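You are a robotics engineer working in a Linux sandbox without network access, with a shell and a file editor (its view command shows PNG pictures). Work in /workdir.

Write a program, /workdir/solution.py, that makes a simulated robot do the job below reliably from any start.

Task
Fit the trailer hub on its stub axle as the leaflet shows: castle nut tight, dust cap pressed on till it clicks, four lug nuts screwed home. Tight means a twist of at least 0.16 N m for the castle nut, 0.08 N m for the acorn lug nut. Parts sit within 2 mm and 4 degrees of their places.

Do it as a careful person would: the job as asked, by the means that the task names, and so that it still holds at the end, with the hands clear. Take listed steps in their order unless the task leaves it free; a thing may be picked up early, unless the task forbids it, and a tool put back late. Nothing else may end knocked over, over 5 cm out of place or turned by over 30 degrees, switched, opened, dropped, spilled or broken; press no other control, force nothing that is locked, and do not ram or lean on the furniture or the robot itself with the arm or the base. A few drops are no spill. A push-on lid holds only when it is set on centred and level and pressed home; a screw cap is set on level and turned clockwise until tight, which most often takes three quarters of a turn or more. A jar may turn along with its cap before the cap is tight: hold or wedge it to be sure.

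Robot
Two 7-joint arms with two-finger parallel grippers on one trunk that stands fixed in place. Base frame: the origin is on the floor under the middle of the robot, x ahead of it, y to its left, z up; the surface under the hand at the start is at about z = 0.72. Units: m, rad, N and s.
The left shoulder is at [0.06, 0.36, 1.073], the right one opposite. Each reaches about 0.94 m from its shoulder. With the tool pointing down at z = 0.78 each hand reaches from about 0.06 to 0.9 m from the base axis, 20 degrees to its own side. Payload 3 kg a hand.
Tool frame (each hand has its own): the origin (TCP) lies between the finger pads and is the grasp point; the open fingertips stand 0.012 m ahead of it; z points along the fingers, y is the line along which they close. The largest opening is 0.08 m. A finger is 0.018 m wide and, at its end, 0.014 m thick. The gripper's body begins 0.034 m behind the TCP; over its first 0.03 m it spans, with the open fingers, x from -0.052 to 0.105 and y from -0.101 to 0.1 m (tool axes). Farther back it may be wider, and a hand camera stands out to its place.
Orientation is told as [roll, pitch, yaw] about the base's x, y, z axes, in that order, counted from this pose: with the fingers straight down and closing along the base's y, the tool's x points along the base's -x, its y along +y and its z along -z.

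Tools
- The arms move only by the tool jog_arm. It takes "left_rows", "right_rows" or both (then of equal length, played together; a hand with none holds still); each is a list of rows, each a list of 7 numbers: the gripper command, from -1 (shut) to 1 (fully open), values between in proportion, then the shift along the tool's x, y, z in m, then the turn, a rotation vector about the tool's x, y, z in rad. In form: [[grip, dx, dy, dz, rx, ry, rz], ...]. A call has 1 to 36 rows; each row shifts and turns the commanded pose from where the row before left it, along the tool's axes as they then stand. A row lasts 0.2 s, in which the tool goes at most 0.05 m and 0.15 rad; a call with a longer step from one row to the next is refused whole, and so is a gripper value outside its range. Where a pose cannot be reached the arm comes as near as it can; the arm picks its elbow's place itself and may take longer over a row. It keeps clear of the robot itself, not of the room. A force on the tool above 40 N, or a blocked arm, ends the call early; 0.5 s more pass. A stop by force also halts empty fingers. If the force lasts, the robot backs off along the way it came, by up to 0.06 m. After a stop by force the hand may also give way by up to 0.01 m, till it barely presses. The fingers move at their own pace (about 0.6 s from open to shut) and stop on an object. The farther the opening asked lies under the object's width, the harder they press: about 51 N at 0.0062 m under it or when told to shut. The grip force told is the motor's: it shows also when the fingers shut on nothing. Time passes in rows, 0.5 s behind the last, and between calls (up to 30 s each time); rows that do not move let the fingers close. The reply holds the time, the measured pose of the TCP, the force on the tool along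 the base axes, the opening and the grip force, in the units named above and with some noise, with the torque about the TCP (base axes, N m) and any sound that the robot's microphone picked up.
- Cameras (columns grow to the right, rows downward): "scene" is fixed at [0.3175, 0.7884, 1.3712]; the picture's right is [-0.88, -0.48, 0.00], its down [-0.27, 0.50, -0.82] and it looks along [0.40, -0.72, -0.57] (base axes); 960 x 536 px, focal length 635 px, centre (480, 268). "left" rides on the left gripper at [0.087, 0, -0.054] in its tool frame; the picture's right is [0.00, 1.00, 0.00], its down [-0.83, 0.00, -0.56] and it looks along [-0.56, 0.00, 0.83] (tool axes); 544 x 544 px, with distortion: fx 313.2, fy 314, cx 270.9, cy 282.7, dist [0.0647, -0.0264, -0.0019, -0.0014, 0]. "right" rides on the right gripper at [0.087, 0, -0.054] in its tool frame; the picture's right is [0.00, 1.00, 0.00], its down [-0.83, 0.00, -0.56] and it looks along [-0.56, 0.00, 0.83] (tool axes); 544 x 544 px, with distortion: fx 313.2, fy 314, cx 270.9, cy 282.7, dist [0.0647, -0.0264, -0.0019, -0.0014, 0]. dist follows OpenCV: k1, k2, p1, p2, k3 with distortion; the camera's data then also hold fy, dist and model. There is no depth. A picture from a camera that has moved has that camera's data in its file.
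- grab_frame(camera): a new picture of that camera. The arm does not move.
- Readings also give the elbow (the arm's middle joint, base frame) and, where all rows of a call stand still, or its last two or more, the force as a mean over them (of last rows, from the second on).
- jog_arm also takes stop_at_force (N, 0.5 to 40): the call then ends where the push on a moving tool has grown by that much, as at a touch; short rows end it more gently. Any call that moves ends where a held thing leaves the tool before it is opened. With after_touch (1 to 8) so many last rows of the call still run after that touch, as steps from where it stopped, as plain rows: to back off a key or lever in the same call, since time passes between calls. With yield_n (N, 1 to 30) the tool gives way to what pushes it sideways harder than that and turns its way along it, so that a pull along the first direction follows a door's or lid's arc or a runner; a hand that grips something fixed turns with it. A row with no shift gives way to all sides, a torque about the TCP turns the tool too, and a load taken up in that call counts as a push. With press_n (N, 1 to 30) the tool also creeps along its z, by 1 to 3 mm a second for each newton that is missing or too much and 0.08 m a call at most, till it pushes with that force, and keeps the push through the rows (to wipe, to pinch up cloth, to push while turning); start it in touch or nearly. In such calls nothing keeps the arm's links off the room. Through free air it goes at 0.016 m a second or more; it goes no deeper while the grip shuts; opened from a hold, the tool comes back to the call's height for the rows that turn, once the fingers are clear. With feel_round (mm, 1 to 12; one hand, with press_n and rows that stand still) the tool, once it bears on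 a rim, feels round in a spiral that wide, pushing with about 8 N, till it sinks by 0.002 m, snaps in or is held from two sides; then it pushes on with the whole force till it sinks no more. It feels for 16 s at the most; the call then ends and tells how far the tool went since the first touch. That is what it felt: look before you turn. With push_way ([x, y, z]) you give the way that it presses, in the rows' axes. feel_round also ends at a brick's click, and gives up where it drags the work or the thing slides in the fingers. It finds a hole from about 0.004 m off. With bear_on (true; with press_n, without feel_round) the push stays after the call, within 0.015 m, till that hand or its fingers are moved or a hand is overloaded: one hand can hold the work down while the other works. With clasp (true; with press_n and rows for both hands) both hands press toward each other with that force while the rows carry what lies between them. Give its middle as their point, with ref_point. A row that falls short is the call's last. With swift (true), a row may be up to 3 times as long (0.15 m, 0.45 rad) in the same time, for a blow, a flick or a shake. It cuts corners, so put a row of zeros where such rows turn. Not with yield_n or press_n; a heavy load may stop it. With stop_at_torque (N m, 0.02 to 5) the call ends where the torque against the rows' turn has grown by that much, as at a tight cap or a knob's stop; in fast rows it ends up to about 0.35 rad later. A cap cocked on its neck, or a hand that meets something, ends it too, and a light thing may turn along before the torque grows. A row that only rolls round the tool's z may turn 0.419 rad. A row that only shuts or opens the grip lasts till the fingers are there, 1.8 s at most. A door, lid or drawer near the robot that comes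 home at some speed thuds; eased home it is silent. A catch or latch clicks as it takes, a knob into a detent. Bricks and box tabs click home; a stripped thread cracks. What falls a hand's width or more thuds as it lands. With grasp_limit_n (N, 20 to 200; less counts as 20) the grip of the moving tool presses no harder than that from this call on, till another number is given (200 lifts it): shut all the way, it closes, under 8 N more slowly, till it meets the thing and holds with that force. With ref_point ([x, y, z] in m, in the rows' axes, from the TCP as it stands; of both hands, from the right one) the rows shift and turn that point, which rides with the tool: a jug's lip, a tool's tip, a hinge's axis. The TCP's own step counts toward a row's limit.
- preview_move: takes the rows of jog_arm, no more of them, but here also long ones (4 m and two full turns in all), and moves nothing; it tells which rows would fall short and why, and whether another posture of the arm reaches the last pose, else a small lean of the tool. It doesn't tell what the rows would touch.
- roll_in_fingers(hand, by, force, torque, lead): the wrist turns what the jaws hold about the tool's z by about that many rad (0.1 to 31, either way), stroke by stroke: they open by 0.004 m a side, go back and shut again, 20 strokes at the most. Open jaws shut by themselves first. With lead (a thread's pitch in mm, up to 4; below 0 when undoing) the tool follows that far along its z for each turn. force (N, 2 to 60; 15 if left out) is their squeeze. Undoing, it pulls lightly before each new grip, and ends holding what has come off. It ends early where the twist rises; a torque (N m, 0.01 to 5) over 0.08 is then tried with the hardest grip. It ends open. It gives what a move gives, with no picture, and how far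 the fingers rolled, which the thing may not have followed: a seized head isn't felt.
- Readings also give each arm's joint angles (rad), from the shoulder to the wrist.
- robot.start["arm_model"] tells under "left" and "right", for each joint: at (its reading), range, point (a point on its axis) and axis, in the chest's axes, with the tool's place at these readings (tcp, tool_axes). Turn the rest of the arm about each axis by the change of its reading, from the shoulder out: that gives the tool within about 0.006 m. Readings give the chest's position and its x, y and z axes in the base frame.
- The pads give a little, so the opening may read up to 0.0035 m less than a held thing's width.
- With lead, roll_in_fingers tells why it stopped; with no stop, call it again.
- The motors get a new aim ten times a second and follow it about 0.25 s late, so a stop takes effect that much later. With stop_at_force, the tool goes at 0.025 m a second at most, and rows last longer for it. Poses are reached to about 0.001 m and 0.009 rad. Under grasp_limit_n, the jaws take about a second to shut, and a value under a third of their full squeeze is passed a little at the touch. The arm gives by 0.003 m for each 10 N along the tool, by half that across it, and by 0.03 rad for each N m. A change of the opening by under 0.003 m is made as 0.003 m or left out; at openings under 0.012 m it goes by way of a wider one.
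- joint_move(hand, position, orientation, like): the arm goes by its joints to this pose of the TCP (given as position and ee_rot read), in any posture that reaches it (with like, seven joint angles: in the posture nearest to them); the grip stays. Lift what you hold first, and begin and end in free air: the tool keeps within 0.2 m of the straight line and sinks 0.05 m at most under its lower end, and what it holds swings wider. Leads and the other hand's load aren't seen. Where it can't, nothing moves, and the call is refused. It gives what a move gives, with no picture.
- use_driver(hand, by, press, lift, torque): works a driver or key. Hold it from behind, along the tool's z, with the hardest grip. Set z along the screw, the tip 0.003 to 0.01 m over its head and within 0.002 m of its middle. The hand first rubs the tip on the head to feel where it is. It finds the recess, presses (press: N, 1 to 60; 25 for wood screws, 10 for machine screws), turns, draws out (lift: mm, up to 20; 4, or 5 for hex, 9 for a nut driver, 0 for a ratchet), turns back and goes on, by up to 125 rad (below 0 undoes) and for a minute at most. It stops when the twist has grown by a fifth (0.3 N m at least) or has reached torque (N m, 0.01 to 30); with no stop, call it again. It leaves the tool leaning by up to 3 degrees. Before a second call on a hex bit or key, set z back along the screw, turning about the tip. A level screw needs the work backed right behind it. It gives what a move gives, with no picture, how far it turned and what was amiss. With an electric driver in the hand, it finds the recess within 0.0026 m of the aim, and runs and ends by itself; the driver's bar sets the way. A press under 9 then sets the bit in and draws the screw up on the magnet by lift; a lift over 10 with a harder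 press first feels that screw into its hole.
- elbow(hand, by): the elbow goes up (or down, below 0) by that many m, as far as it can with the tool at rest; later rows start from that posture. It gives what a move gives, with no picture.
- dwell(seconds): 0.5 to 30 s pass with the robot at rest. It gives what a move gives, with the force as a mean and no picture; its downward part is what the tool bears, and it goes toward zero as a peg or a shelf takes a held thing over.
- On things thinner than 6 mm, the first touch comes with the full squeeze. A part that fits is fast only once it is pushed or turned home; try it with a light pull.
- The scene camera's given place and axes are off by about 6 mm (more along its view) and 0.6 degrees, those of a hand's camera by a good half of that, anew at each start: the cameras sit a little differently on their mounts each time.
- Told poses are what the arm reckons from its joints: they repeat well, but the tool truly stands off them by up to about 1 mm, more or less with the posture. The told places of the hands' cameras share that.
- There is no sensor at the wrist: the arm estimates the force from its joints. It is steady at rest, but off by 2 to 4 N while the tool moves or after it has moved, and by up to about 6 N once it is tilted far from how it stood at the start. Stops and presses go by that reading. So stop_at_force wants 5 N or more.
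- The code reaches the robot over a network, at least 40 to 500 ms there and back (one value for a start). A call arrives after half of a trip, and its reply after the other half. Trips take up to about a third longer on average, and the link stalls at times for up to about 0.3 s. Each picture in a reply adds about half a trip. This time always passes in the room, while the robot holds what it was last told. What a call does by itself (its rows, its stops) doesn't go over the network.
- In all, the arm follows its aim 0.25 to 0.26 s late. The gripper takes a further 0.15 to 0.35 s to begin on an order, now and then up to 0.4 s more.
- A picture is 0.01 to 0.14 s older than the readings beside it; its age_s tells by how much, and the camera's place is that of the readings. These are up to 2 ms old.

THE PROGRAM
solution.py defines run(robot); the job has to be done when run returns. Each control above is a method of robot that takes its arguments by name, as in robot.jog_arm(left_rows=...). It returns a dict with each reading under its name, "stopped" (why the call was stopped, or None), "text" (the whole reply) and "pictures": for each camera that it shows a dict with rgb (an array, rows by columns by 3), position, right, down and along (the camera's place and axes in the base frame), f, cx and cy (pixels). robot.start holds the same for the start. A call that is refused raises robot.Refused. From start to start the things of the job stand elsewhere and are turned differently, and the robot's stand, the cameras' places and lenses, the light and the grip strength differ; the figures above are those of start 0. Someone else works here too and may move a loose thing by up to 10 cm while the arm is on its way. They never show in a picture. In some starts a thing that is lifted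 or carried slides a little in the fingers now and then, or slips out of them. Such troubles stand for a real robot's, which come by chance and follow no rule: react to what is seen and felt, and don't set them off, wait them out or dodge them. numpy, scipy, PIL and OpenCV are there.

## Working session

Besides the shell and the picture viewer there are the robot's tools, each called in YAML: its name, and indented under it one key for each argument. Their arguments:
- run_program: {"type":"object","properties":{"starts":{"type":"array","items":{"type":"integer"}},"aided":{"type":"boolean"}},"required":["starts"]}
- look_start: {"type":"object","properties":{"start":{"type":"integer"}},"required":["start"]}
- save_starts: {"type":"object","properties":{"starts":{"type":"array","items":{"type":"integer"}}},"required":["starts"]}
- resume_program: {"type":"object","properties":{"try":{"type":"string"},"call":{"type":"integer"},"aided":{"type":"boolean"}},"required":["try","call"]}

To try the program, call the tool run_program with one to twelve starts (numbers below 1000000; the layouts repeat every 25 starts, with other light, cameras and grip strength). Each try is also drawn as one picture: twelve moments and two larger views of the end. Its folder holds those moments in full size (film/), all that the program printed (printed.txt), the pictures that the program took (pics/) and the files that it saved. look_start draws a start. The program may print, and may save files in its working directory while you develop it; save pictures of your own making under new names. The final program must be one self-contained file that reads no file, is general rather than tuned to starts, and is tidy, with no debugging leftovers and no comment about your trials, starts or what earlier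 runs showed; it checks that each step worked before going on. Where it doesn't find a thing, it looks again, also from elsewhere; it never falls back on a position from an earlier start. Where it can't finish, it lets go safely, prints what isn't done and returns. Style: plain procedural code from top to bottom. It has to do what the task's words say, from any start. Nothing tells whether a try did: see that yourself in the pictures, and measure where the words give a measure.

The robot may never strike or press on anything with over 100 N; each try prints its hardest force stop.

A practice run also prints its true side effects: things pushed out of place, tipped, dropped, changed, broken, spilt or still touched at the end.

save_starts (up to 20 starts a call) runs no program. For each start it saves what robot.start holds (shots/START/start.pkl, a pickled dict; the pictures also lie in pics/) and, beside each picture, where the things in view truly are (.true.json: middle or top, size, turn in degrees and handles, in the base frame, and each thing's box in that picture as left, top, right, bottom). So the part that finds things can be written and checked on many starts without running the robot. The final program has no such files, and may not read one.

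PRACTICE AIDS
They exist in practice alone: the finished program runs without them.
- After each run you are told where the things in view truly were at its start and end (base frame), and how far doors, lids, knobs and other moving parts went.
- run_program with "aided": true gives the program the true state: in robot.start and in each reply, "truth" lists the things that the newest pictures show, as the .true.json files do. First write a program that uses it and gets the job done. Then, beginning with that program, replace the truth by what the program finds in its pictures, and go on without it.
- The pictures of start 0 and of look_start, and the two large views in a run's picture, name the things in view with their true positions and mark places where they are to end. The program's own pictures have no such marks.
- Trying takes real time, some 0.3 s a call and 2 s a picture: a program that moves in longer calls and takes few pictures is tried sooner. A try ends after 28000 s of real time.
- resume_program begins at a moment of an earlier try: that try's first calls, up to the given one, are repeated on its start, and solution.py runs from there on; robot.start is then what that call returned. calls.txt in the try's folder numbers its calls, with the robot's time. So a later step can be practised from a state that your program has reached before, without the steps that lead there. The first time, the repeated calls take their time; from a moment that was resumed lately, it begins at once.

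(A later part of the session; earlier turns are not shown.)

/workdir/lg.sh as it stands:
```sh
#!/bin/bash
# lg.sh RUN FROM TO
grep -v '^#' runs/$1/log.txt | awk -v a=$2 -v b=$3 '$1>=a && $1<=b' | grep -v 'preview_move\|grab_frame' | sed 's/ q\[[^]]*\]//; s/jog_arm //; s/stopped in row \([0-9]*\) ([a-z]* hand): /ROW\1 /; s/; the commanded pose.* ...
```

```bash
cd /workdir; cat src/i_grasp.py
```

```text
# ---------------------------------------------------------------- choosing a grasp

def is_upside_down(thing):
    return thing.pose[1][2, 2] < -0.7


def taking_frame(thing):
    """Axes of a thing of which z points to the side that the hand comes from; x runs along a lying lug nut."""
    along = thing.pose[1][:, 2]
    if thing.kind == "lug nut" and abs(along[2]) < 0.7:
        across = unit(np.cross(UP, along))
        return np.array([along, across, np.cross(along, across)]).T
    return thing.pose[1] @ UPSIDE_DOWN if is_upside_down(thing) else thing.pose[1]


def upright_pitch(along):
    """The tool's pitch at which a part stands upright, from the part's axis in the tool's frame."""
    return np.arctan2(-along[..., 0], -along[..., 2])


def fit_for_mounting(kind, along):
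    middle = 38 * DEG if kind == "lug nut" else 0
    return (np.abs(upright_pitch(along) - middle) < 14 * DEG) & (np.abs(along[..., 1]) < np.sin(8 * DEG))


def way_out(axes):
    """The steepest direction in which open fingers leave what lies between them."""
    return unit(UP - axes[..., 2:, 1] * axes[..., 1])


def grasp_choices(job, arm, thing, mounting):
    """Tool poses at a thing with what they cost, cheapest first; the room that they need isn't checked yet."""
    kind, part, frame = thing.kind, PARTS[thing.kind], taking_frame(thing)
    low = part.low if mounting or kind == "hub" else min(part.low, 4 * MM)
    pitches = [-52, -45, -37, -30, -24, -18, -10, 0, 12, 19, 25] + ([38, 50, 62] if frame[2, 2] < 0.7 else [])
    yaws, pitches, heights, aside, spare = (grid.ravel() for grid in np.meshgrid(
        np.arange(0, 360, 15) * DEG, np.array(pitches) * DEG, np.arange(low, part.high + 0.1 * MM, 1.5 * MM),
        np.array([0] if mounting else [0, -3, 3, -6, 6]) * MM, np.array([16, 9, 5]) * MM))
    askew = wrapped(yaws, part.step * DEG)
    # A flat ring is reached by the lower corners of leaning fingers.
    corner = (9 * MM * np.abs(np.sin(pitches)) + FINGERTIP * (np.cos(pitches) - 1)) * (kind in ("seal", "washer"))
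    axes = frame @ attitude(yaws, pitches)
    out = way_out(axes) if frame[2, 2] > 0.7 else frame[:, 2]
    offsets = (heights + corner)[:, None] * out + aside[:, None] * np.cross(out, axes[..., 1])
    places, along = thing.pose[0] + offsets, thing.pose[1][:, 2] @ axes
    usable = (np.abs(askew) < 31 * DEG) & (axes[:, 2, 2] < -0.4)
    overhang = part.aside + 20 * MM * (1 - frame[2, 2]) * (kind == "hub")
    usable &= np.abs(np.sum(offsets * axes[..., 0], 1)) < overhang
    if mounting:
        usable &= (np.abs(askew) < DEG) & fit_for_mounting(kind, along) & (kind != "seal" or frame[2, 2] > 0.99)
    cost = np.full(len(places), np.inf)
    cost[usable] = strain(arm, places[usable], axes[usable])
    if mounting and kind != "lug nut":
        pitch = upright_pitch(along[usable])
        cost[usable] += np.abs(pitch) + 0.5 * strain(arm, np.tile(0.15 * UP, (len(pitch), 1)), attitude(0.0, pitch))
    cost += (50 * (heights - low) + 70 * np.abs(aside) + 35 * (16 * MM - spare) + 4 * askew ** 2
             + 0.4 * (1 + axes[:, 2, 2]) + np.abs(axes[:, 2, 1]) + np.maximum(0, pitches - 25 * DEG)
             + 0.05 * np.abs(lean_and_yaw(arm, places, axes)[1] - yaw_middle(arm, places))
             + CHANCE.uniform(0, 0.02 + 0.15 * min(job.setbacks, 4), len(cost)))
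    order = np.argsort(cost)[:np.isfinite(cost).sum()]
    squared = frame @ attitude((yaws - askew)[order] * (kind != "seal"), pitches[order])
    return cost[order], places[order], axes[order], spare[order], np.swapaxes(squared, 1, 2) @ thing.pose[1]


def grasps(job, arm, thing, mounting, count=6):
    """The best ways to take a thing, either as it has to be mounted or just to carry it."""
    cost, places, axes, spare, gripped = grasp_choices(job, arm, thing, mounting)
    solids = solids_of(job, thing)
    gaps = np.array([clearance(thing.pose[0][None] * [1, 1, 0], [solid]) for solid in solids])
    close, hull = solids[gaps < 80 * MM], placed(SHAPES[thing.kind].hull, *thing.pose)
    found = []
    for some in np.array_split(np.arange(len(cost)), len(cost) // 150 + 1):
        if not len(some) or len(found) >= count and cost[some[0]] > found[count - 1].cost:
            break
        local = (hull - places[some, None]) @ axes[some]
        opening = np.minimum(2 * np.abs(local[..., 1]).max(1) + spare[some], 76 * MM)
        fingers = placed(finger_points(opening), places[some], axes[some])
        shut = clearance(placed(finger_points(PARTS[thing.kind].width), places[some], axes[some]), FIXTURE[:4])
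        room = np.minimum(*(clearance(fingers + rise * way_out(axes[some, None]), close) for rise in (3 * MM, 15 * MM)))
        free = ((np.minimum(shut, clearance(fingers, close)) > 0.3 * MM) & (room > 1.2 * MM)
                & (local[..., 2].min(1) > -31 * MM))
        for best, width, gap in zip(some[free], opening[free], room[free]):
            hand = clearance(placed(HAND_POINTS, places[best], axes[best]), solids[gaps < 0.25])
            if hand > 3 * MM:
                tight = max(0, 1 - gap / (4 * MM)) + 0.5 * max(0, 1 - hand / (10 * MM))
                found.append(SimpleNamespace(cost=cost[best] + tight, pose=(places[best], axes[best]), opening=width,
                                             gripped=gripped[best], light=mounting and thing.kind == "seal"))
        found.sort(key=lambda grasp: grasp.cost)
    return found[:count]


# ---------------------------------------------------------------- picking up and setting down

HOVER = 40 * MM
SEAL_SQUEEZE = 42 * MM


def in_hand(arm, pose):
    """A pose in the tool's frame, midway between the fingers."""
    return (pose[0] - arm.place) @ arm.axes * [1, 0, 1], arm.axes.T @ pose[1]


def held_pose(arm):
    return arm.place + arm.axes @ arm.held.pose[0], arm.axes @ arm.held.pose[1]


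def holding_at(held, place, yaw, pitch):
    """Tool poses that bring the middle of the held part to a place."""
    axes = attitude(yaw, pitch)
    return place - axes @ held.pose[0], axes


def see_held(arm):
    """Check in a picture that the part is in the hand, and note how it has slid or swung in the fingers.

    One picture tells distance badly, so a part that seems to have moved little is taken to have slid straight down.
    """
    held, view, (place, axes) = arm.held, snap(arm), held_pose(arm)
    starts = [(place + arm.axes @ [x * MM, 0, z * MM], turn(arm.axes[:, 1] * swing * DEG) @ axes)
              for x, z, swing in ((0, 0, 0), (0, 1, 0), (0, 5, 0), (5, 0, 0), (-5, 0, 0), (0, 0, 20), (0, 0, -20))]
    shape = SQUEEZED_SEAL if held.kind == "seal" else SHAPES[held.kind]
    fits = [refine(shape, pose, [view], np.array([2, 0.3, 2]) * MM, np.array([1.5, 6, 2]) * DEG, frame=arm.axes)
            for pose in starts]
    best = max(fits, key=lambda fit: fit.score)
    if best.share < 0.8 * PARTS[held.kind].share:
        return False
    good = [fit.pose for fit in fits if fit.score > 0.88 * best.score]
    moved = np.median([pose[0] for pose in good], 0) - place
    swing = np.arcsin(np.median([np.cross(axes[:, 2], pose[1][:, 2]) @ arm.axes[:, 1] for pose in good]))
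    depth, rise = np.linalg.lstsq(np.array([unit(place - view.place), UP]).T, moved, rcond=None)[0]
    if abs(depth) < 5 * MM:
        moved = rise * UP
    if np.linalg.norm(moved) > 1.5 * MM or abs(swing) > 4 * DEG:
        held.pose = in_hand(arm, (place + moved, turn(arm.axes[:, 1] * swing * (abs(swing) > 4 * DEG)) @ axes))
    return True


def still_holds(arm):
    """Whether the part is still in the hand. In a light grip the soft seal can't be felt, so it has to be seen."""
    if arm.held.kind == "seal":
        return see_held(arm) if arm.opening else arm.width > 15 * MM
    return 0.75 * PARTS[arm.held.kind].width < arm.width < PARTS[arm.held.kind].width + 10 * MM


def carry_through(arm, poses):
    """Follow the poses with a part in the hand. False when it is lost or the arm is held up."""
    for _ in range(3):
        if follow(arm, poses):
            return arm.opening > 0 or still_holds(arm)
        if "left the tool" not in arm.stopped or not still_holds(arm):
            return False
        nearest = np.argmin([np.linalg.norm(place - arm.place) + 0.1 * np.linalg.norm(axes - arm.axes)
                             for place, axes in poses])
        poses = route(arm, arm.aim, poses[nearest]) + poses[nearest + 1:]
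    return False


def let_go(arm, rise=HOVER):
    """Open the fingers a little and draw them away from the part."""
    width = max(arm.width, PARTS[arm.held.kind].width) if arm.held else arm.width
    arm.held = None
    set_fingers(arm, min(width + 9 * MM, FULL_OPENING))
    shift(arm, rise * way_out(arm.aim[1]), step=15 * MM)


def twist_off(job, arm, seal):
    """Draw the seal, which clings to its peg, off with a twist as wide as there is room for."""
    middle, (place, axes) = seal.pose[0], arm.aim
    body = np.concatenate([HAND_POINTS, finger_points(PARTS["seal"].width)])
    for angle in (-40, 40, -20, 20, 0):
        twists = turn(np.linspace(0, angle * DEG, 7)[:, None] * UP)
        places, all_axes = middle + twists @ (place - middle) + np.linspace(0, 7 * MM, 7)[:, None] * UP, twists @ axes
        room = clearance(placed(body, places, all_axes), solids_of(job))
        if room.min() > min(room[0] - MM, 4 * MM) and strain(arm, places, all_axes).max() < 1:
            break
    for goal in ((places[-1], all_axes[-1]), (places[-1] + 33 * MM * UP, all_axes[-1])):
        if not move(arm, *goal, step=15 * MM, angle=0.1):
            move(arm, *goal, step=15 * MM, angle=0.1)
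    return see_held(arm)


def pick_up(job, arm, thing, options):
    """Take a thing by the first grasp that the arm can reach. True when it hangs in the hand."""
    kind, part = thing.kind, PARTS[thing.kind]
    for grasp in options:
        (place, axes), arm.opening = grasp.pose, grasp.opening
        hover = (place + HOVER * way_out(axes), axes)
        if travel(job, arm, hover, route(arm, hover, grasp.pose, 10 * MM)):
            break
    else:
        return False
    fit = refine(SHAPES[kind], thing.pose, [snap(arm)], 0.7 * MM, 2 * DEG, (1, 1, 1, 0, 0, 0))
    # Something may hide the thing from here, so this last look isn't allowed to hold up the job for good.
    if job.setbacks < 3 and (fit.share < 0.6 * part.share or np.linalg.norm(fit.pose[0] - thing.pose[0]) > 3 * MM):
        return False
    move(arm, place - (1.5 * MM * UP if kind == "washer" else 0), step=10 * MM, stop_at_force=7)
    if np.linalg.norm(arm.place - place) > 3 * MM:
        move(arm, hover[0], step=15 * MM)
        return False
    set_fingers(arm, SEAL_SQUEEZE if grasp.light else 0, grasp_limit_n=200 if grasp.light else part.force)
    arm.held = SimpleNamespace(kind=kind, pose=(in_hand(arm, thing.pose)[0], grasp.gripped),
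                               up=taking_frame(thing)[:, 2] @ thing.pose[1])
    if kind != "seal" and not still_holds(arm):
        let_go(arm)
        return False
    job.loose = [other for other in job.loose if other is not thing]
    return twist_off(job, arm, thing) if grasp.light else carry_through(arm, route(arm, arm.aim, hover, 8 * MM))


def turn_over(job, giver):
    """Pass a part that hangs upside down to the other hand, which takes it by its top. Gives the arm that has it."""
    taker, held, part = other_arm(job, giver), giver.held, PARTS[giver.held.kind]
    side = np.sign(taker.shoulder[1] - giver.shoulder[1])
    meeting = np.array([-0.14, -giver.origin[1], 0.24])
    axes = turn([side * np.pi / 2, 0, 0]) @ attitude(0.0, upright_pitch(-held.pose[1][:, 2]))
    way = free_way(job, giver, (meeting - axes @ held.pose[0], axes))
    if not (way and carry_through(giver, way)):
        return giver
    see_held(giver)
    place, top = held_pose(giver)[0], held_pose(giver)[1][:, 2]
    axes = turn([-side * np.pi / 2, 0, 0]) @ attitude(-side * np.pi / 2)
    grip = (place + max(part.low, 6 * MM) * top, axes)
    ready = (grip[0] - 0.15 * axes[:, 2], axes)
    taker.opening = opening = min(part.width + 20 * MM, FULL_OPENING)
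    if not travel(job, taker, ready, route(taker, ready, grip)):
        return giver
    move(taker, grip[0] - 35 * MM * axes[:, 2])
    if move(taker, grip[0], step=10 * MM, stop_at_force=9):
        set_fingers(taker, 0, grasp_limit_n=part.force)
        taker.held = SimpleNamespace(kind=held.kind, pose=in_hand(taker, held_pose(giver)), up=UP)
    leaving, staying = (giver, taker) if taker.held and still_holds(taker) else (taker, giver)
    leaving.held = None
    set_fingers(leaving, opening)
    shift(leaving, -0.1 * leaving.aim[1][:, 2], step=20 * MM)
    park(job, leaving)
    return staying


def with_stack(job):
    """The bench as it will be once the hub stands on the axle."""
    return SimpleNamespace(**{**vars(job), "unknown": np.concatenate([job.unknown, FINISHED_HUB])})


def resting_pitch(arm):
    """The tool's pitch that brings the held part as near to level on the board as the hand allows."""
    held = arm.held
    for pitch in np.linspace(1, 0, 15) * upright_pitch(held.pose[1] @ held.up):
        height = -(placed(SHAPES[held.kind].hull, *held.pose) @ attitude(0.0, pitch)[2]).min()
        if height + (HAND_POINTS @ attitude(0.0, pitch)[2]).min() > 4 * MM:
            break
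    return pitch, max(height - MM, MM - (finger_points(arm.width) @ attitude(0.0, pitch)[2]).min())


def set_down(job, arm):
    """Put the held part on a free spot of the board where the left hand can take it as it has to be mounted."""
    held, shape, solids = arm.held, SHAPES[arm.held.kind], solids_of(job)
    pitch, height = resting_pitch(arm)
    x, y, yaws = (grid.ravel() for grid in np.meshgrid(np.arange(-155, 130, 20) * MM, np.arange(-330, 340, 20) * MM,
                                                       np.arange(0, 360, 20) * DEG))
    spots = np.stack([x, y, np.full(len(x), height + attitude(0.0, pitch)[2] @ held.pose[0])], -1)
    places, axes = holding_at(held, spots, yaws, pitch)
    room = clearance(spots[:, None] * [1, 1, 0], solids[2:]) - shape.radius
    cost = (strain(arm, places, axes) + 2 * np.linalg.norm(places - arm.place, axis=1)
            + 2 * np.maximum(0, 1 - room / (35 * MM))
            + 0.1 * np.abs(lean_and_yaw(arm, places, axes)[1] - lean_and_yaw(arm, *arm.aim)[1]))
    if held.kind == "lug nut":
        domes = axes @ held.pose[1][:, 2]
        again = attitude(np.arctan2(domes[:, 1], domes[:, 0]), -45 * DEG)
    else:
        again = attitude(yaw_middle(job.left, spots))
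    cost += 2 * strain(job.left, spots, again)
    cost[(room < 10 * MM) | (x - 0.8 * shape.radius < -180 * MM) | (np.abs(y) + shape.radius > 360 * MM)] = np.inf
    for best in np.argsort(cost)[:min(np.isfinite(cost).sum(), 150)]:
        goal, thing = (places[best], axes[best]), make_thing(held.kind, (spots[best], axes[best] @ held.pose[1]))
        if clearance(placed(HAND_POINTS, *goal), solids) < 2.5 * MM:
            continue
        if not grasps(with_stack(job), job.left, thing, taking_frame(thing)[2, 2] > 0.995 and not is_upside_down(thing), 1):
            continue
        hover = (goal[0] + 25 * MM * UP, goal[1])
        way = free_way(job, arm, hover, route(arm, hover, goal, 10 * MM))
        if way:
            if not carry_through(arm, way):
                return False
            move(arm, goal[0], step=2.5 * MM, stop_at_force=6)
            job.loose.append(thing)
            let_go(arm)
            return True
    return False


def empty_hand(job, arm):
    """Put down what the hand still holds. Gives the place round which the part has to be sought, if there is one."""
    if arm.held is None or still_holds(arm) and set_down(job, arm):
        return None
    if still_holds(arm):
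        move(arm, arm.aim[0] * [1, 1, 0], step=2.5 * MM, stop_at_force=6)
    place = arm.place
    let_go(arm)
    return place


def recover(job, arm):
    """After a step that went wrong: put the part down, or look for it where it fell."""
    job.setbacks += 1
    place = empty_hand(job, arm)
    if place is not None:
        job.empty = []
        search(job, place)


def best_plan(job, things, mounting):
    """The easiest way to take one of the things. Moving it first counts as dearer than taking it for mounting."""
    ways = [(job.left, False, 1.2), (job.right, False, 1.2)] + [(job.left, True, 0)] * mounting
    plans = [SimpleNamespace(cost=options[0].cost + penalty, thing=thing, arm=arm, mounting=direct, options=options)
             for thing in things for arm, direct, penalty in ways
             for options in [grasps(job, arm, thing, direct)] if options]
    none = SimpleNamespace(cost=np.inf, thing=things[0], arm=nearer_arm(job, things[0].pose[0]), options=[])
    return min(plans, key=lambda plan: plan.cost, default=none)


def carry_out(job, plan):
    """Go one step on with a plan: look at its thing, or take it. True when the thing is held for mounting."""
    arm, thing = plan.arm, plan.thing
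    if thing.looked is not arm:
        if not inspect(job, arm, thing):
            search(job, thing.pose[0])
        return False
    park(job, other_arm(job, arm))
    if pick_up(job, arm, thing, plan.options):
        if is_upside_down(thing):
            arm = turn_over(job, arm)
        if plan.mounting or set_down(job, arm):
            return plan.mounting
    thing.looked = None
    recover(job, arm)
    return False


def fetch(job, kind):
    """Get a part into the left hand, held as it has to be mounted. What lies awkwardly or in the way is moved."""
    searches = 0
    for _ in range(24):
        things = [thing for thing in job.loose if thing.kind == kind]
        if not things and searches == 4:
            break
        if not things:
            search(job)
            searches += 1
            job.setbacks += 1
            continue
        plan = best_plan(job, things, True)
        neighbours = [thing for thing in job.loose
                      if thing.kind != kind and np.linalg.norm(thing.pose[0] - plan.thing.pose[0]) < 90 * MM]
        if plan.thing.looked and not plan.options and neighbours:
            plan = best_plan(job, neighbours, False)
        if carry_out(job, plan):
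            return True
    return False


def clear_behind_axle(job):
    """Bring those parts to the front that would be hard to take once the hub stands in the way."""
    for _ in range(12):
        plans = [best_plan(job, [thing], False) for thing in job.loose
                 if thing.kind in ("castle nut", "dust cap", "lug nut")]
        plans = [plan for plan in plans if plan.options
                 and best_plan(with_stack(job), [plan.thing], True).cost > min(plan.cost + 0.6, 3)]
        if not plans:
            return
        carry_out(job, min(plans, key=lambda plan: plan.cost))
```

```bash
cd /workdir; cat src/j_mount.py src/k_lugs.py src/l_run.py
```

```text
# ---------------------------------------------------------------- fitting the parts on the axle

AXLE_TOP = 126 * MM
CASTLE_YAW, CASTLE_GRIP, CASTLE_PITCH = 60 * DEG, 129.5 * MM, 1.5 * MM
TAPS = np.array([[0, 0, 0]] + [radius * heading(angle * DEG) for radius, first in ((1.1, 0), (2.2, 30))
                               for angle in range(first, 360, 60)]) * MM


def held_height(arm):
    return held_pose(arm)[0][2]


def bring_over(job, arm, place, yaw):
    """Carry the held part, upright, to a place, and allow for any slide in the fingers on the way."""
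    for _ in range(3):
        goal = holding_at(arm.held, place, yaw, upright_pitch(arm.held.pose[1][:, 2]))
        near = np.linalg.norm(goal[0] - arm.aim[0]) < 20 * MM
        way = route(arm, arm.aim, goal, 10 * MM) if near else free_way(job, arm, goal, margin=8 * MM)
        before = arm.held.pose
        if not (way and carry_through(arm, way) and see_held(arm)):
            return False
        if not fit_for_mounting(arm.held.kind, arm.held.pose[1][:, 2]):
            return False
        if arm.held.pose is before:
            break
    return True


def lower_onto(arm, rim, narrow, bottom, taps):
    """Lower the held part over a rim and through a narrow place; the heights are those of its middle.

    The hand steers onto its line while the part still has play. Where that lands on the rim, it tries beside.
    """
    (start, axes), top = arm.aim, held_height(arm)
    for offset in taps:
        line = start + offset - top * UP
        move(arm, line + top * UP, axes)
        for height in np.linspace(top, narrow + 1.5 * MM, 4)[1:]:
            true_up(arm, 0.6)
            if not move(arm, line + height * UP, axes, step=10 * MM, stop_at_force=6):
                break
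        else:
            true_up(arm, 0.6)
            if move(arm, line + max(narrow - 8 * MM, bottom) * UP, axes, step=2 * MM, stop_at_force=6):
                move(arm, line + bottom * UP, axes, step=10 * MM, stop_at_force=6)
        if held_height(arm) < rim - 3 * MM:
            return True
        move(arm, np.append(arm.aim[0][:2], start[2]), axes, step=10 * MM)
        if not still_holds(arm):
            break
    return False


def lowest_height(job, arm):
    """How low the held part's middle can be brought over the axle before the hand meets something."""
    heights = np.arange(PARTS[arm.held.kind].seat - 2 * MM, held_height(arm), 0.5 * MM)
    places = arm.aim[0] + (heights[:, None] - held_height(arm)) * UP
    body = np.concatenate([HAND_POINTS, finger_points(arm.width)])
    return heights[np.argmax(clearance(placed(body, places, arm.aim[1]), solids_of(job)) > 1.5 * MM)]


def put_on_axle(job, arm):
    """Lower the held part over the spindle as far as it or the hand goes, and let go of it."""
    kind = arm.held.kind
    clear = AXLE_TOP + SHAPES[kind].foot
    rim = PARTS[kind].seat + 10 * MM if kind == "dust cap" else clear
    narrow = rim - {"washer": 0, "castle nut": 0, "dust cap": 2}.get(kind, 14) * MM
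    if not bring_over(job, arm, (clear + 12 * MM) * UP, CASTLE_YAW if kind == "castle nut" else 0.0):
        return False
    if kind == "seal":
        # Squeezed, it only passes the thread; over that it is let out.
        shift(arm, (AXLE_TOP - 7 * MM - held_height(arm)) * UP, step=10 * MM, stop_at_force=6)
        set_fingers(arm, 47 * MM)
    if not lower_onto(arm, rim, narrow, rim - 8 * MM if kind == "castle nut" else lowest_height(job, arm), TAPS):
        return False
    let_go(arm, 0.17 - arm.place[2])
    return True


def push_down(job, arm, kind, yaw):
    """Level a ring that hangs askew on the spindle, with a fingertip on either side, so that it slides down."""
    arm.opening = 44 * MM if kind == "hub" else 28 * MM
    if travel(job, arm, (0.16 * UP, attitude(yaw)), margin=4 * MM):
        bottom = max(PARTS[kind].seat + SHAPES[kind].foot + FINGERTIP, 98 * MM)
        move(arm, bottom * UP, attitude(yaw), step=2 * MM, stop_at_force=15)
        move(arm, 0.16 * UP, step=15 * MM)


def centre_seal(job, arm):
    """Where the seal has caught on the edge of its land, take it from the side and lead it to the middle."""
    views = look_at(job, arm, PARTS["seal"].seat * UP, 0.165, 3, subject=job.fitted[-1])
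    fit = fit_askew("seal", views, grid_round((PARTS["seal"].seat + 4 * MM) * UP, 3 * MM), (5, 12))
    arm.opening = 66 * MM
    for yaw in np.array([200, 180, 220, 160] if fit.share > PARTS["seal"].share else []) * DEG:
        middle, axes = 44 * MM * UP + 8 * MM * heading(yaw), attitude(yaw, -60 * DEG)
        way_in = route(arm, (middle + 50 * MM * (heading(yaw) + UP), axes), (middle, axes), 10 * MM)
        room = clearance(placed(HAND_POINTS, *map(np.array, zip(*way_in))), solids_of(job)).min()
        if room > 2 * MM and travel(job, arm, way_in[0], way_in, 4 * MM):
            if move(arm, middle + fit.pose[0] * [1, 1, 0], step=10 * MM, stop_at_force=7):
                set_fingers(arm, 48 * MM, grasp_limit_n=200)
                move(arm, middle, step=2 * MM, stop_at_force=7)
                shift(arm, -2 * MM * UP, stop_at_force=7)
                set_fingers(arm, 66 * MM)
            return move(arm, way_in[0][0], step=15 * MM)
    return False


def tighten_castle_nut(job, arm):
    """Turn the castle nut clockwise, stroke by stroke, till the twist rises twice running."""
    arm.opening, yaw, stops = 42 * MM, CASTLE_YAW, 0
    if not travel(job, arm, (0.16 * UP, attitude(yaw))):
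        return False
    move(arm, CASTLE_GRIP * UP, step=10 * MM, stop_at_force=7)
    for _ in range(18 if abs(arm.place[2] - CASTLE_GRIP) < 3 * MM else 0):
        set_fingers(arm, 0, grasp_limit_n=40)
        if not 27 * MM < arm.width < 36 * MM:
            break
        end = yaw - 60 * DEG if stops else CASTLE_YAW - 240 * DEG
        move(arm, (CASTLE_GRIP - CASTLE_PITCH * (yaw - end) / (2 * np.pi)) * UP, attitude(end), angle=0.12,
             stop_at_torque=0.45)
        reached = lean_and_yaw(arm, arm.place, arm.axes)[1]
        stops = 0 if "torque" not in arm.stopped else 1 if yaw - reached > 20 * DEG else stops + 1
        if stops == 2:
            break
        yaw = CASTLE_YAW + wrapped(reached - CASTLE_YAW + 25 * DEG, 60 * DEG) - 25 * DEG
        set_fingers(arm, 42 * MM)
        move(arm, CASTLE_GRIP * UP, attitude(yaw), angle=0.4)
    let_go(arm)
    return stops == 2


def has_clicked(arm):
    return "snap" in arm.heard or "click" in arm.heard


def press_cap_home(job, arm):
    """Press the cap down with the shut fingertips till it clicks."""
    home = PARTS["dust cap"].seat + SHAPES["dust cap"].foot + FINGERTIP
    if not travel(job, arm, ((home + 25 * MM) * UP, attitude(0.0))):
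        return False
    set_fingers(arm, 0, grasp_limit_n=20)
    for force in (25, 32, 38):
        move(arm, (home + 10 * MM) * UP, step=10 * MM)
        move(arm, (home - 15 * MM) * UP, step=2 * MM, stop_at_force=force)
        if has_clicked(arm) or arm.place[2] < home - 4 * MM:
            break
    move(arm, (home + HOVER) * UP, step=15 * MM)
    return has_clicked(arm)


def shows_brass(view, radius, height):
    """Whether the near side of a circle round the axle is yellow."""
    toward = np.arctan2(view.place[1], view.place[0])
    points = np.array([radius * heading(toward + angle * DEG) + height * UP for angle in range(-90, 91, 10)])
    red, _, blue = np.median(sample(view, view.rgb, points[None])[0], 0)
    return blue < 0.75 * red


def is_seated(job, kind):
    """Look whether the part that was fitted last sits on the axle at its height."""
    seat, views = PARTS[kind].seat, []
    for _ in range(2):
        views += look_at(job, job.left, seat * UP, 0.14 + SHAPES[kind].radius, 2, views, job.fitted[-1])
        follow_board(job, views)
        fit = fit_upright(kind, views, np.zeros(3), np.array([seat]))
        if (fit.share > PARTS[kind].share and abs(fit.pose[0][2] - seat) < 2 * MM
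                and (kind != "washer" or any(shows_brass(view, 16 * MM, seat + 1.5 * MM) for view in views))):
            return True
    return False


def bring_home(job, kind):
    """Screw, press or nudge a part that is on the axle down to its seat. True once it is seen to be there."""
    if kind in ("castle nut", "dust cap"):
        finish = tighten_castle_nut if kind == "castle nut" else press_cap_home
        return any(finish(job, job.left) and is_seated(job, kind) for _ in range(3))
    for yaw in (-90, 0, -135):
        if is_seated(job, kind):
            return True
        if not (kind == "seal" and centre_seal(job, job.left)):
            push_down(job, job.left, kind, yaw * DEG)
    return is_seated(job, kind)


def look_on_spindle(job, kind):
    """Where a part is caught askew on the spindle, count it among the loose things, so that it is taken again."""
    heights = np.arange(max(PARTS[kind].seat + 5 * MM, 93 * MM), AXLE_TOP + SHAPES[kind].foot + 3 * MM, 3 * MM)
    views = look_at(job, job.left, heights.mean() * UP, 0.14 + SHAPES[kind].radius, 3)
    fit = fit_askew(kind, views, grid_round(np.zeros(3), 9 * MM, heights), (5, 15, 27, 40, 55))
    place, axes = fit.pose
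    if fit.share > 0.2 and place[2] > heights[0] and (axes[2, 2] < np.cos(8 * DEG) or np.hypot(*place[:2]) > 2 * MM):
        job.loose.append(make_thing(kind, fit.pose))
        job.loose[-1].looked = job.left


def fit_on_axle(job, kind):
    """Fetch a part and fit it. One that was lost over the axle and lies nowhere near may have landed on it."""
    for _ in range(6):
        if not fetch(job, kind):
            return False
        job.left.heard = ""
        if not put_on_axle(job, job.left):
            recover(job, job.left)
        if lacking(job, kind):
            job.fitted.append(make_thing(kind, (PARTS[kind].seat * UP, UPRIGHT)))
            if bring_home(job, kind):
                return True
            job.fitted.pop()
            look_on_spindle(job, kind)
    return False


# ---------------------------------------------------------------- the lug nuts

# Each nut is screwed on at the same angle round the axle, where the left hand has room; the hub is turned to it.
WORK_ANGLE = 135 * DEG
STUD_TOP = 81.5 * MM
LUG_PITCH = 1.27 * MM
LUG_TAPS = np.array([[0, 0, 0], [1.5, 0, 0], [-1.5, 0, 0], [3, 0, 0], [-3, 0, 0], [0, 2, 0], [0, -2, 0]]) * MM


def at_stud(angle, height, swing):
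    """The tool's pose with a nut between its fingertips, leaning away from the hub and swung round the stud."""
    axes = attitude(angle - np.pi + swing, 30 * DEG)
    return STUD_CIRCLE * heading(angle) + height * UP - 5 * MM * axes[:, 2], axes


def swung(angle, height, start, end, step):
    return [at_stud(angle, height, swing) for swing in np.linspace(start, end, int(abs(end - start) / step) + 2)[1:]]


def reach_stud(job, arm, pose, opening):
    """Bring the open fingers round a stud or its nut, from above."""
    arm.opening = opening
    hover = (pose[0] - HOVER * pose[1][:, 2], pose[1])
    if not travel(job, arm, hover, route(arm, hover, pose), 4 * MM):
        return False
    move(arm, pose[0], step=10 * MM, stop_at_force=7)
    if np.linalg.norm(arm.place - pose[0]) < 3 * MM:
        arm.aim = pose if not arm.stopped else arm.aim
        return True
    leave_stud(arm, opening)
    return False


def leave_stud(arm, opening=34 * MM):
    arm.held = None
    set_fingers(arm, opening)
    shift(arm, -HOVER * arm.aim[1][:, 2], step=10 * MM)


def look_at_stud(job):
    """The angle of the stud that is nearest to the work angle, and the height of a nut on it, if there is one."""
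    hub = next(thing for thing in job.fitted if thing.kind == "hub")
    views = []
    for _ in range(3):
        views += look_at(job, job.left, STUD_CIRCLE * heading(WORK_ANGLE) + 70 * MM * UP, 0.16, 3, views, hub)
        follow_board(job, views)
        fit = fit_upright("capped hub", views, np.zeros(3), np.array([PARTS["hub"].seat]))
        if fit.share > 0.17:
            break
    else:
        return None, None
    angle = WORK_ANGLE + wrapped(np.arctan2(fit.pose[1][1, 0], fit.pose[1][0, 0]), 90 * DEG)
    stud = fit.pose[0] + STUD_CIRCLE * heading(angle)
    hub.solids = make_thing("hub", (hub.pose[0], turn(UP * (angle - 45 * DEG)))).solids
    hub.solids[3::2, 4:] = 12 * MM, 100 * MM
    nut = fit_upright("lug nut", views, stud, np.arange(76, 97, 2) * MM)
    return angle, nut.pose[0][2] if nut.share > 0.17 else None


def turn_hub(job, arm, angle, has_nut):
    """Take the stud that stands at an angle between the fingers and lead it round to the work angle."""
    height, width = 78 * MM, 26 * MM if has_nut else 15 * MM
    swing = np.clip(WORK_ANGLE - angle, -30 * DEG, 30 * DEG)
    if not reach_stud(job, arm, at_stud(angle, height, swing), width + 12 * MM):
        return
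    set_fingers(arm, width)
    shares = np.linspace(0, 1, int(abs(WORK_ANGLE - angle) / (5 * DEG)) + 2)[1:]
    follow(arm, [at_stud(angle + share * (WORK_ANGLE - angle), height, swing * (1 - share)) for share in shares])
    set_fingers(arm, 0, grasp_limit_n=20)
    leave_stud(arm)


def set_nut_on_stud(job, arm, angle):
    """Lower the held nut onto the stud and give it a first turn."""
    stud, rim, yaw = STUD_CIRCLE * heading(angle), STUD_TOP + SHAPES["lug nut"].foot, angle - np.pi
    if not bring_over(job, arm, stud + (rim + 10 * MM) * UP, yaw):
        return False
    if not lower_onto(arm, rim - 2 * MM, rim, rim - 14 * MM, LUG_TAPS @ turn(UP * yaw).T):
        return False
    middle, pitch = arm.aim[0] + arm.aim[1] @ arm.held.pose[0], upright_pitch(arm.held.pose[1][:, 2])
    follow(arm, [holding_at(arm.held, middle, yaw - swing * DEG, pitch) for swing in (6, 12)])
    leave_stud(arm)
    return True


def run_down_nut(arm, angle, height, count):
    """Give the nut quick strokes of a sixth of a turn each."""
    for first in range(0, count, 3):
        level = height - first * LUG_PITCH / 6
        turning, back = (swung(angle, level, way * 30 * DEG, -way * 30 * DEG, 16 * DEG) for way in (1, -1))
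        poses = back[-1:] + turning + turning[-1:] + back
        openings = [18 * MM] * (len(turning) + 1) + [29 * MM] * (len(back) + 1)
        repeats = min(3, count - first)
        if not follow(arm, poses * repeats, openings * repeats, swift=True, grasp_limit_n=200):
            return False
    return True


def tighten_nut(arm, angle, height):
    """Turn the nut on, stroke by stroke, till the twist rises twice running."""
    swing, stops = 30 * DEG, 0
    for _ in range(22):
        set_fingers(arm, 0, grasp_limit_n=40)
        follow(arm, swung(angle, height, swing, min(-30 * DEG, swing - 20 * DEG), 5 * DEG), stop_at_torque=0.35)
        reached = wrapped(lean_and_yaw(arm, arm.place, arm.axes)[1] - angle + np.pi)
        stops = 0 if "torque" not in arm.stopped else 1 if swing - reached > 15 * DEG else stops + 1
        if stops == 2:
            return True
        set_fingers(arm, 29 * MM)
        swing = reached + 60 * DEG if reached < -20 * DEG else reached
        follow(arm, swung(angle, height, reached, swing, 7 * DEG))
    return False


def screw_home(job, arm, angle, height):
    """Screw down the nut that stands at a height on the stud."""
    seat = PARTS["lug nut"].seat
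    if not reach_stud(job, arm, at_stud(angle, height, 30 * DEG), 34 * MM):
        return False
    count = int((height - seat - 1.2 * MM) / LUG_PITCH * 6)
    tight = run_down_nut(arm, angle, height, count) and tighten_nut(arm, angle, seat + 2 * MM)
    leave_stud(arm)
    return tight


def fit_lug_nuts(job):
    """Screw a nut home on each stud in turn, and leave the hub turned as the leaflet shows it."""
    arm, in_work, tight = job.left, False, False
    for _ in range(40):
        angle, height = look_at_stud(job)
        if angle is None:
            return False
        home = height is not None and height < PARTS["lug nut"].seat + 2 * MM
        if in_work and tight and home:
            job.todo.remove("lug nut")
            in_work, job.setbacks = False, 0
        if job.todo and home and not in_work:
            turn_hub(job, arm, angle + 90 * DEG, False)
        elif abs(angle - WORK_ANGLE) > (8 if job.todo else 2) * DEG:
            turn_hub(job, arm, angle, height is not None)
        elif not job.todo:
            return True
        elif height is not None:
            in_work, tight = True, screw_home(job, arm, angle, height)
        elif fetch(job, "lug nut"):
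            in_work, tight = set_nut_on_stud(job, arm, angle), False
            if not in_work:
                recover(job, arm)
        else:
            return False
    return False


# ---------------------------------------------------------------- the job

def locate_axle(job, start):
    """Roughly where the axle stands. Where the first pictures don't show it, the hands look from other places."""
    pictures = [straightened(start["pictures"][name]) for name in ("left", "right")]
    for x, y in ((0.55, 0.2), (0.45, 0.35), (0.65, 0.3)):
        if find_plate(pictures) is not None:
            break
        for arm in (job.left, job.right):
            move(arm, [x, np.copysign(y, arm.shoulder[1]), 0.38], attitude(0.0))
            pictures.append(snap(arm).picture)
    return find_plate(pictures)


def get_to_know_the_bench(job, start):
    """Find the axle, calibrate both hands' cameras on its plate and find the parts."""
    origin = locate_axle(job, start)
    if origin is None:
        return False
    set_origin(job.right, origin)
    views = []
    for arm in (job.right, job.left):
        set_origin(job.left, job.right.origin)
        taken = calibrate(job, arm)
        if not taken:
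            return False
        views += taken
    search(job, views=views)
    for _ in range(8):
        doubtful = [thing for thing in job.loose if not thing.sure]
        if doubtful:
            inspect(job, nearer_arm(job, doubtful[0].pose[0]), doubtful[0])
        elif any(lacking(job, kind) for kind in PARTS):
            search(job)
    return True


def do_steps(job):
    if not job.fitted:
        clear_behind_axle(job)
    while job.todo[0] != "lug nut":
        job.setbacks = 0
        if not fit_on_axle(job, job.todo[0]):
            return False
        job.todo.pop(0)
    return fit_lug_nuts(job)


def make_job(robot):
    return SimpleNamespace(left=make_arm(robot, "left"), right=make_arm(robot, "right"), loose=[], fitted=[], empty=[],
                           unknown=ANY_PART, todo=list(PARTS) + ["lug nut"] * 3, setbacks=0)


def run(robot):
    job, done = make_job(robot), False
    try:
        done = get_to_know_the_bench(job, robot.start) and do_steps(job)
    except robot.Refused as refusal:
        print("A move was refused:", refusal)
    for arm in (job.left, job.right):
        empty_hand(job, arm)
        park(job, arm)
    print("The hub is fitted." if done else "Not done: " + (", ".join(job.todo) or "turning the hub to its angle"))
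```

```bash
cd /workdir; ls runs | grep 036; grep -n 'DROPPED' runs/036_start162/ev.txt; awk '$1>=590 && $1<=660' runs/036_start162/ev.txt | cut -c1-230 | head -50; ./lg.sh 036_start162 620 640
```

```text
036_start162
036_start164
036_start165
036_start166
036_start167
036_start168
036_start169
036_start170
55:150 229s       DROPPED seal 12 of 18 (-44.0,27.7,146.3)  TRUE d(-26.0,12.3,-133.3) y-44 t0
158:289 419s       DROPPED outer bearing 8 of 10 (-0.1,-0.3,155.3)  TRUE d(-4.9,-173.7,-141.3) y-159 t155
228:387 576s       DROPPED washer 13 of 14 (0.7,-0.6,146.8)  TRUE d(135.3,-277.4,-135.8) y-139 t30
312:601 915s         DROPPED castle nut 5 of 10 (-117.8,-11.0,49.0)  TRUE d(54.8,-61.0,-32.0) y-20 t0
590 899s         close castle nut fit[(25.9,-171.9,8.0) tilt1 dir-5 sh0.33 sc603] 3 views  TRUE d(0.1,-0.1,-1.0) y-19 t0
590 899s       < inspect  = castle nut(26.1,-171.8,7.5) tilt0 dir-5 TRUE d(-0.1,-0.2,-0.5) y-19 t0 
590 899s     < carry_out  = False 
590 899s     > carry_out  plan[castle nut (26.1,-171.8,7.5) R m=False c=1.46]
590 899s       > pick_up  R castle nut(26.1,-171.8,7.5) tilt0 dir-5 TRUE d(-0.1,-0.2,-0.5) y-19 t0 [grasp[(26.1,-171.8,16.0) pitch-12 o46 c0.26] x6]
596 910s       < pick_up  = True 
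596 910s       > set_down  R
597 910s         way 50 50 50 50 50 50 50 50 50 40
601 915s         DROPPED castle nut 5 of 10 (-117.8,-11.0,49.0)  TRUE d(54.8,-61.0,-32.0) y-20 t0
601 915s       < set_down  = False 
601 915s       > recover  R
603 918s         > search  (-117.8,-11.0,49.0) []
617 939s           found castle nut(-63.3,-71.5,17.5) tilt0 dir153 TRUE d(0.3,-0.5,-0.5) y-20 t0
617 939s           lacking [] 4 views
617 939s         < search  = None cpu6
617 939s       < recover  = None cpu6
617 939s     < carry_out  = False cpu6
617 939s     > carry_out  plan[castle nut (-63.3,-71.5,17.5) L m=True c=0.50]
617 939s       > inspect  L castle nut(-63.3,-71.5,17.5) tilt0 dir153 TRUE d(0.3,-0.5,-0.5) y-20 t0
626 956s         close castle nut fit[(-63.3,-71.2,16.9) tilt0 dir21 sh0.32 sc563] 3 views  TRUE d(0.3,-0.8,0.1) y-20 t0
626 956s       < inspect  = castle nut(-63.6,-71.2,17.5) tilt0 dir21 TRUE d(0.6,-0.8,-0.5) y-20 t0 
626 956s     < carry_out  = False 
626 956s     > carry_out  plan[castle nut (-63.6,-71.2,17.5) L m=True c=0.50]
626 956s       > pick_up  L castle nut(-63.6,-71.2,17.5) tilt0 dir21 TRUE d(0.6,-0.8,-0.5) y-20 t0 [grasp[(-63.6,-71.2,23.5) pitch0 o46 c0.50] x6]
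630 962s         stop l (-63.7,-71.7,36.4) goal (-63.6,-71.2,23.5) F [0.3 0.3 1.2] w45.4 stopped in row 5 (left hand): the force on the tool changed  
631 963s       < pick_up  = False 
631 963s       > recover  L
631 963s       < recover  = None 
631 963s     < carry_out  = False 
631 963s     > carry_out  plan[castle nut (-63.6,-71.2,17.5) L m=True c=0.43]
631 963s       > inspect  L castle nut(-63.6,-71.2,17.5) tilt0 dir21 TRUE d(0.6,-0.8,-0.5) y-20 t0
640 974s         close castle nut fit[(-63.2,-71.3,16.9) tilt0 dir87 sh0.28 sc420] 3 views  TRUE d(0.2,-0.7,0.1) y-20 t0
640 974s       < inspect  = castle nut(-63.3,-71.3,17.5) tilt0 dir87 TRUE d(0.3,-0.7,-0.5) y-20 t0 
640 974s     < carry_out  = False 
640 974s     > carry_out  plan[castle nut (-63.3,-71.3,17.5) L m=True c=0.43]
640 974s       > pick_up  L castle nut(-63.3,-71.3,17.5) tilt0 dir87 TRUE d(0.3,-0.7,-0.5) y-20 t0 [grasp[(-63.3,-71.3,23.5) pitch0 o46 c0.43] x6]
644 982s         stop l (-63.1,-71.7,36.4) goal (-63.3,-71.3,23.5) F [-0.3 -0.4  1.2] w45.2 stopped in row 4 (left hand): the force on the tool changed  
645 983s       < pick_up  = False 
645 983s       > recover  L
645 983s       < recover  = None 
645 983s     < carry_out  = False 
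645 983s     > carry_out  plan[castle nut (-63.3,-71.3,17.5) L m=True c=0.44]
645 983s       > inspect  L castle nut(-63.3,-71.3,17.5) tilt0 dir87 TRUE d(0.3,-0.7,-0.5) y-20 t0
654 994s         close castle nut fit[(-63.1,-71.5,16.6) tilt0 dir61 sh0.26 sc385] 3 views  TRUE d(0.1,-0.5,0.4) y-20 t0
654 994s       < inspect  = castle nut(-63.3,-71.4,17.5) tilt0 dir61 TRUE d(0.3,-0.6,-0.5) y-20 t0 
654 994s     < carry_out  = False 
654 994s     > carry_out  plan[castle nut (-63.3,-71.4,17.5) L m=True c=0.64]
654 994s       > pick_up  L castle nut(-63.3,-71.4,17.5) tilt0 dir61 TRUE d(0.3,-0.6,-0.5) y-20 t0 [grasp[(-63.3,-71.4,26.5) pitch0 o46 c0.64] x6]
658 1002s         stop l (-62.6,-71.8,36.3) goal (-63.3,-71.4,26.5) F [2.7 0.8 1.1] w45.2 stopped in row 5 (left hand): the force on the tool changed  
659 1003s       < pick_up  = False 
622 953.3 l n=15  p[0.6875,0.0486,0.8155] r[0.003,-0.264,0.0] F[-1.2,-0.1,0.8] T[-0.19,-0.23,0.08] w0.0796 g0.1  
625 956.8 l n=11  p[0.7034,0.0513,0.8174] r[0.002,0.0,1.051] F[1.5,-0.1,-0.5] T[-0.08,0.17,-0.14] w0.0796 g0.1  
628 960.1 l n=4  p[0.7009,0.0483,0.7958] r[0.002,-0.002,0.698] F[0.2,0.5,1.2] T[-0.04,-0.06,0.04] w0.0604 g0.0  
630 962.7 l n=5 {'force': 7} p[0.7008,0.0479,0.7684] r[0.002,-0.002,0.698] F[0.3,0.3,1.2] T[-0.16,0.01,-0.12] w0.0454 g0.0 ROW5 touch
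631 963.8 l n=2  p[0.7007,0.048,0.795] r[0.002,-0.002,0.698] F[0.0,0.2,-0.5] T[-0.06,0.03,0.06] w0.0454 g0.2  
633 966.3 l n=2  p[0.704,0.0509,0.8173] r[0.002,-0.002,0.698] F[-0.4,-0.6,0.4] T[0.08,-0.12,-0.11] w0.08 g0.0  
636 971.2 l n=18  p[0.7047,0.027,0.8146] r[-0.005,0.259,-1.398] F[0.9,0.0,2.4] T[-0.18,0.0,0.09] w0.08 g0.1  
639 974.7 l n=11  p[0.6614,0.0623,0.8401] r[-0.005,-0.264,-0.344] F[-0.8,-1.1,1.7] T[0.23,-0.22,0.19] w0.08 g0.0  
```

```bash
cd /workdir; grep -n 'DROPPED' runs/036_start170/ev.txt; awk '/DROPPED hub/{f=1} f' runs/036_start170/ev.txt | cut -c1-200 | head -60
```

```text
101:208 334s       DROPPED hub 12 of 14 (-0.6,0.2,202.6)  TRUE d(-17.4,208.8,-160.6) y-166 t122
208 334s       DROPPED hub 12 of 14 (-0.6,0.2,202.6)  TRUE d(-17.4,208.8,-160.6) y-166 t122
208 334s     < bring_over  L (0.0,0.0,176.0) 0.0000 = False 
208 334s   < put_on_axle  = False 
208 334s   > recover  L
210 337s     > search  (-0.6,0.2,202.6) []
222 351s       lacking ['hub'] 4 views
222 351s     < search  = None cpu16
222 351s   < recover  = None cpu16
222 351s   > bring_home  hub
228 372s       upright hub fit[(-0.1,-0.1,71.3) tilt2 dir-55 sh0.01 sc-381] yaw73 2 views  TRUE d(-17.9,209.1,-29.3) y-166 t122
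234 382s       upright hub fit[(0.1,-0.2,68.5) tilt1 dir-66 sh-0.01 sc-898] yaw41 4 views  TRUE d(-18.1,209.2,-26.5) y-166 t122
234 382s     < is_seated  hub = False 
234 382s     > push_down  L hub -1.5708
238 391s     < push_down  = None 
244 397s       upright hub fit[(-0.2,0.2,68.8) tilt0 dir-53 sh-0.00 sc-427] yaw43 2 views  TRUE d(-17.8,208.8,-26.8) y-166 t122
250 403s       upright hub fit[(0.2,-0.0,69.2) tilt1 dir-51 sh0.01 sc-815] yaw67 4 views  TRUE d(-18.2,209.0,-27.2) y-166 t122
250 403s     < is_seated  hub = False 
250 403s     > push_down  L hub 0.0000
254 414s     < push_down  = None 
260 420s       upright hub fit[(0.2,0.1,69.2) tilt1 dir-32 sh-0.00 sc-429] yaw40 2 views  TRUE d(-18.2,208.9,-27.2) y-166 t122
266 430s       upright hub fit[(0.1,-0.0,68.1) tilt1 dir-74 sh-0.00 sc-874] yaw41 4 views  TRUE d(-18.1,209.0,-26.1) y-166 t122
266 430s     < is_seated  hub = False 
266 430s     > push_down  L hub -2.3562
270 443s     < push_down  = None 
276 448s       upright hub fit[(-0.1,0.1,69.4) tilt0 dir129 sh0.01 sc-386] yaw83 2 views  TRUE d(-17.9,208.9,-27.4) y-166 t122
282 455s       upright hub fit[(-0.1,0.1,69.6) tilt0 dir84 sh-0.00 sc-877] yaw83 4 views  TRUE d(-17.9,208.9,-27.6) y-166 t122
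282 455s     < is_seated  hub = False 
282 455s   < bring_home  = False cpu4
282 455s   > look_on_spindle  hub
291 466s   < look_on_spindle  = None 
291 466s   > fetch  hub
291 466s     > search  None []
343 533s       found hub(-17.5,208.6,41.5) tilt121 dir-76 TRUE d(-0.5,0.4,0.5) y-166 t122
343 533s       lacking [] 16 views
343 533s     < search  = None cpu61
343 533s     > carry_out  plan[hub (-17.5,208.6,41.5) L m=None c=inf]
343 533s       > inspect  L hub(-17.5,208.6,41.5) tilt121 dir-76 TRUE d(-0.5,0.4,0.5) y-166 t122
352 572s         close hub fit[(-17.6,208.6,41.5) tilt122 dir-76 sh0.26 sc875] 3 views  TRUE d(-0.4,0.4,0.5) y-166 t122
352 572s       < inspect  = hub(-17.6,208.6,41.5) tilt122 dir-76 TRUE d(-0.4,0.4,0.5) y-166 t122 
352 572s     < carry_out  = False 
352 572s     > carry_out  plan[hub (-17.6,208.6,41.5) L m=None c=inf]
352 572s       > pick_up  L hub(-17.6,208.6,41.5) tilt122 dir-76 TRUE d(-0.4,0.4,0.5) y-166 t122 []
352 572s       < pick_up  = False 
352 572s       > recover  L
352 572s       < recover  = None 
352 572s     < carry_out  = False 
352 572s     > carry_out  plan[hub (-17.6,208.6,41.5) L m=None c=inf]
352 572s       > inspect  L hub(-17.6,208.6,41.5) tilt122 dir-76 TRUE d(-0.4,0.4,0.5) y-166 t122
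361 583s         close hub fit[(-17.7,208.4,41.1) tilt122 dir-75 sh0.26 sc875] 3 views  TRUE d(-0.3,0.6,0.9) y-166 t122
361 583s       < inspect  = hub(-17.7,208.3,41.1) tilt122 dir-75 TRUE d(-0.3,0.7,0.9) y-166 t122 
361 583s     < carry_out  = False 
361 583s     > carry_out  plan[hub (-17.7,208.3,41.1) L m=None c=inf]
361 583s       > pick_up  L hub(-17.7,208.3,41.1) tilt122 dir-75 TRUE d(-0.3,0.7,0.9) y-166 t122 []
361 583s       < pick_up  = False 
361 583s       > recover  L
361 583s       < recover  = None 
361 583s     < carry_out  = False 
361 583s     > carry_out  plan[hub (-17.7,208.3,41.1) L m=None c=inf]
361 583s       > inspect  L hub(-17.7,208.3,41.1) tilt122 dir-75 TRUE d(-0.3,0.7,0.9) y-166 t122
370 593s         close hub fit[(-17.6,208.5,41.2) tilt122 dir-75 sh0.26 sc886] 3 views  TRUE d(-0.4,0.5,0.8) y-166 t122
```

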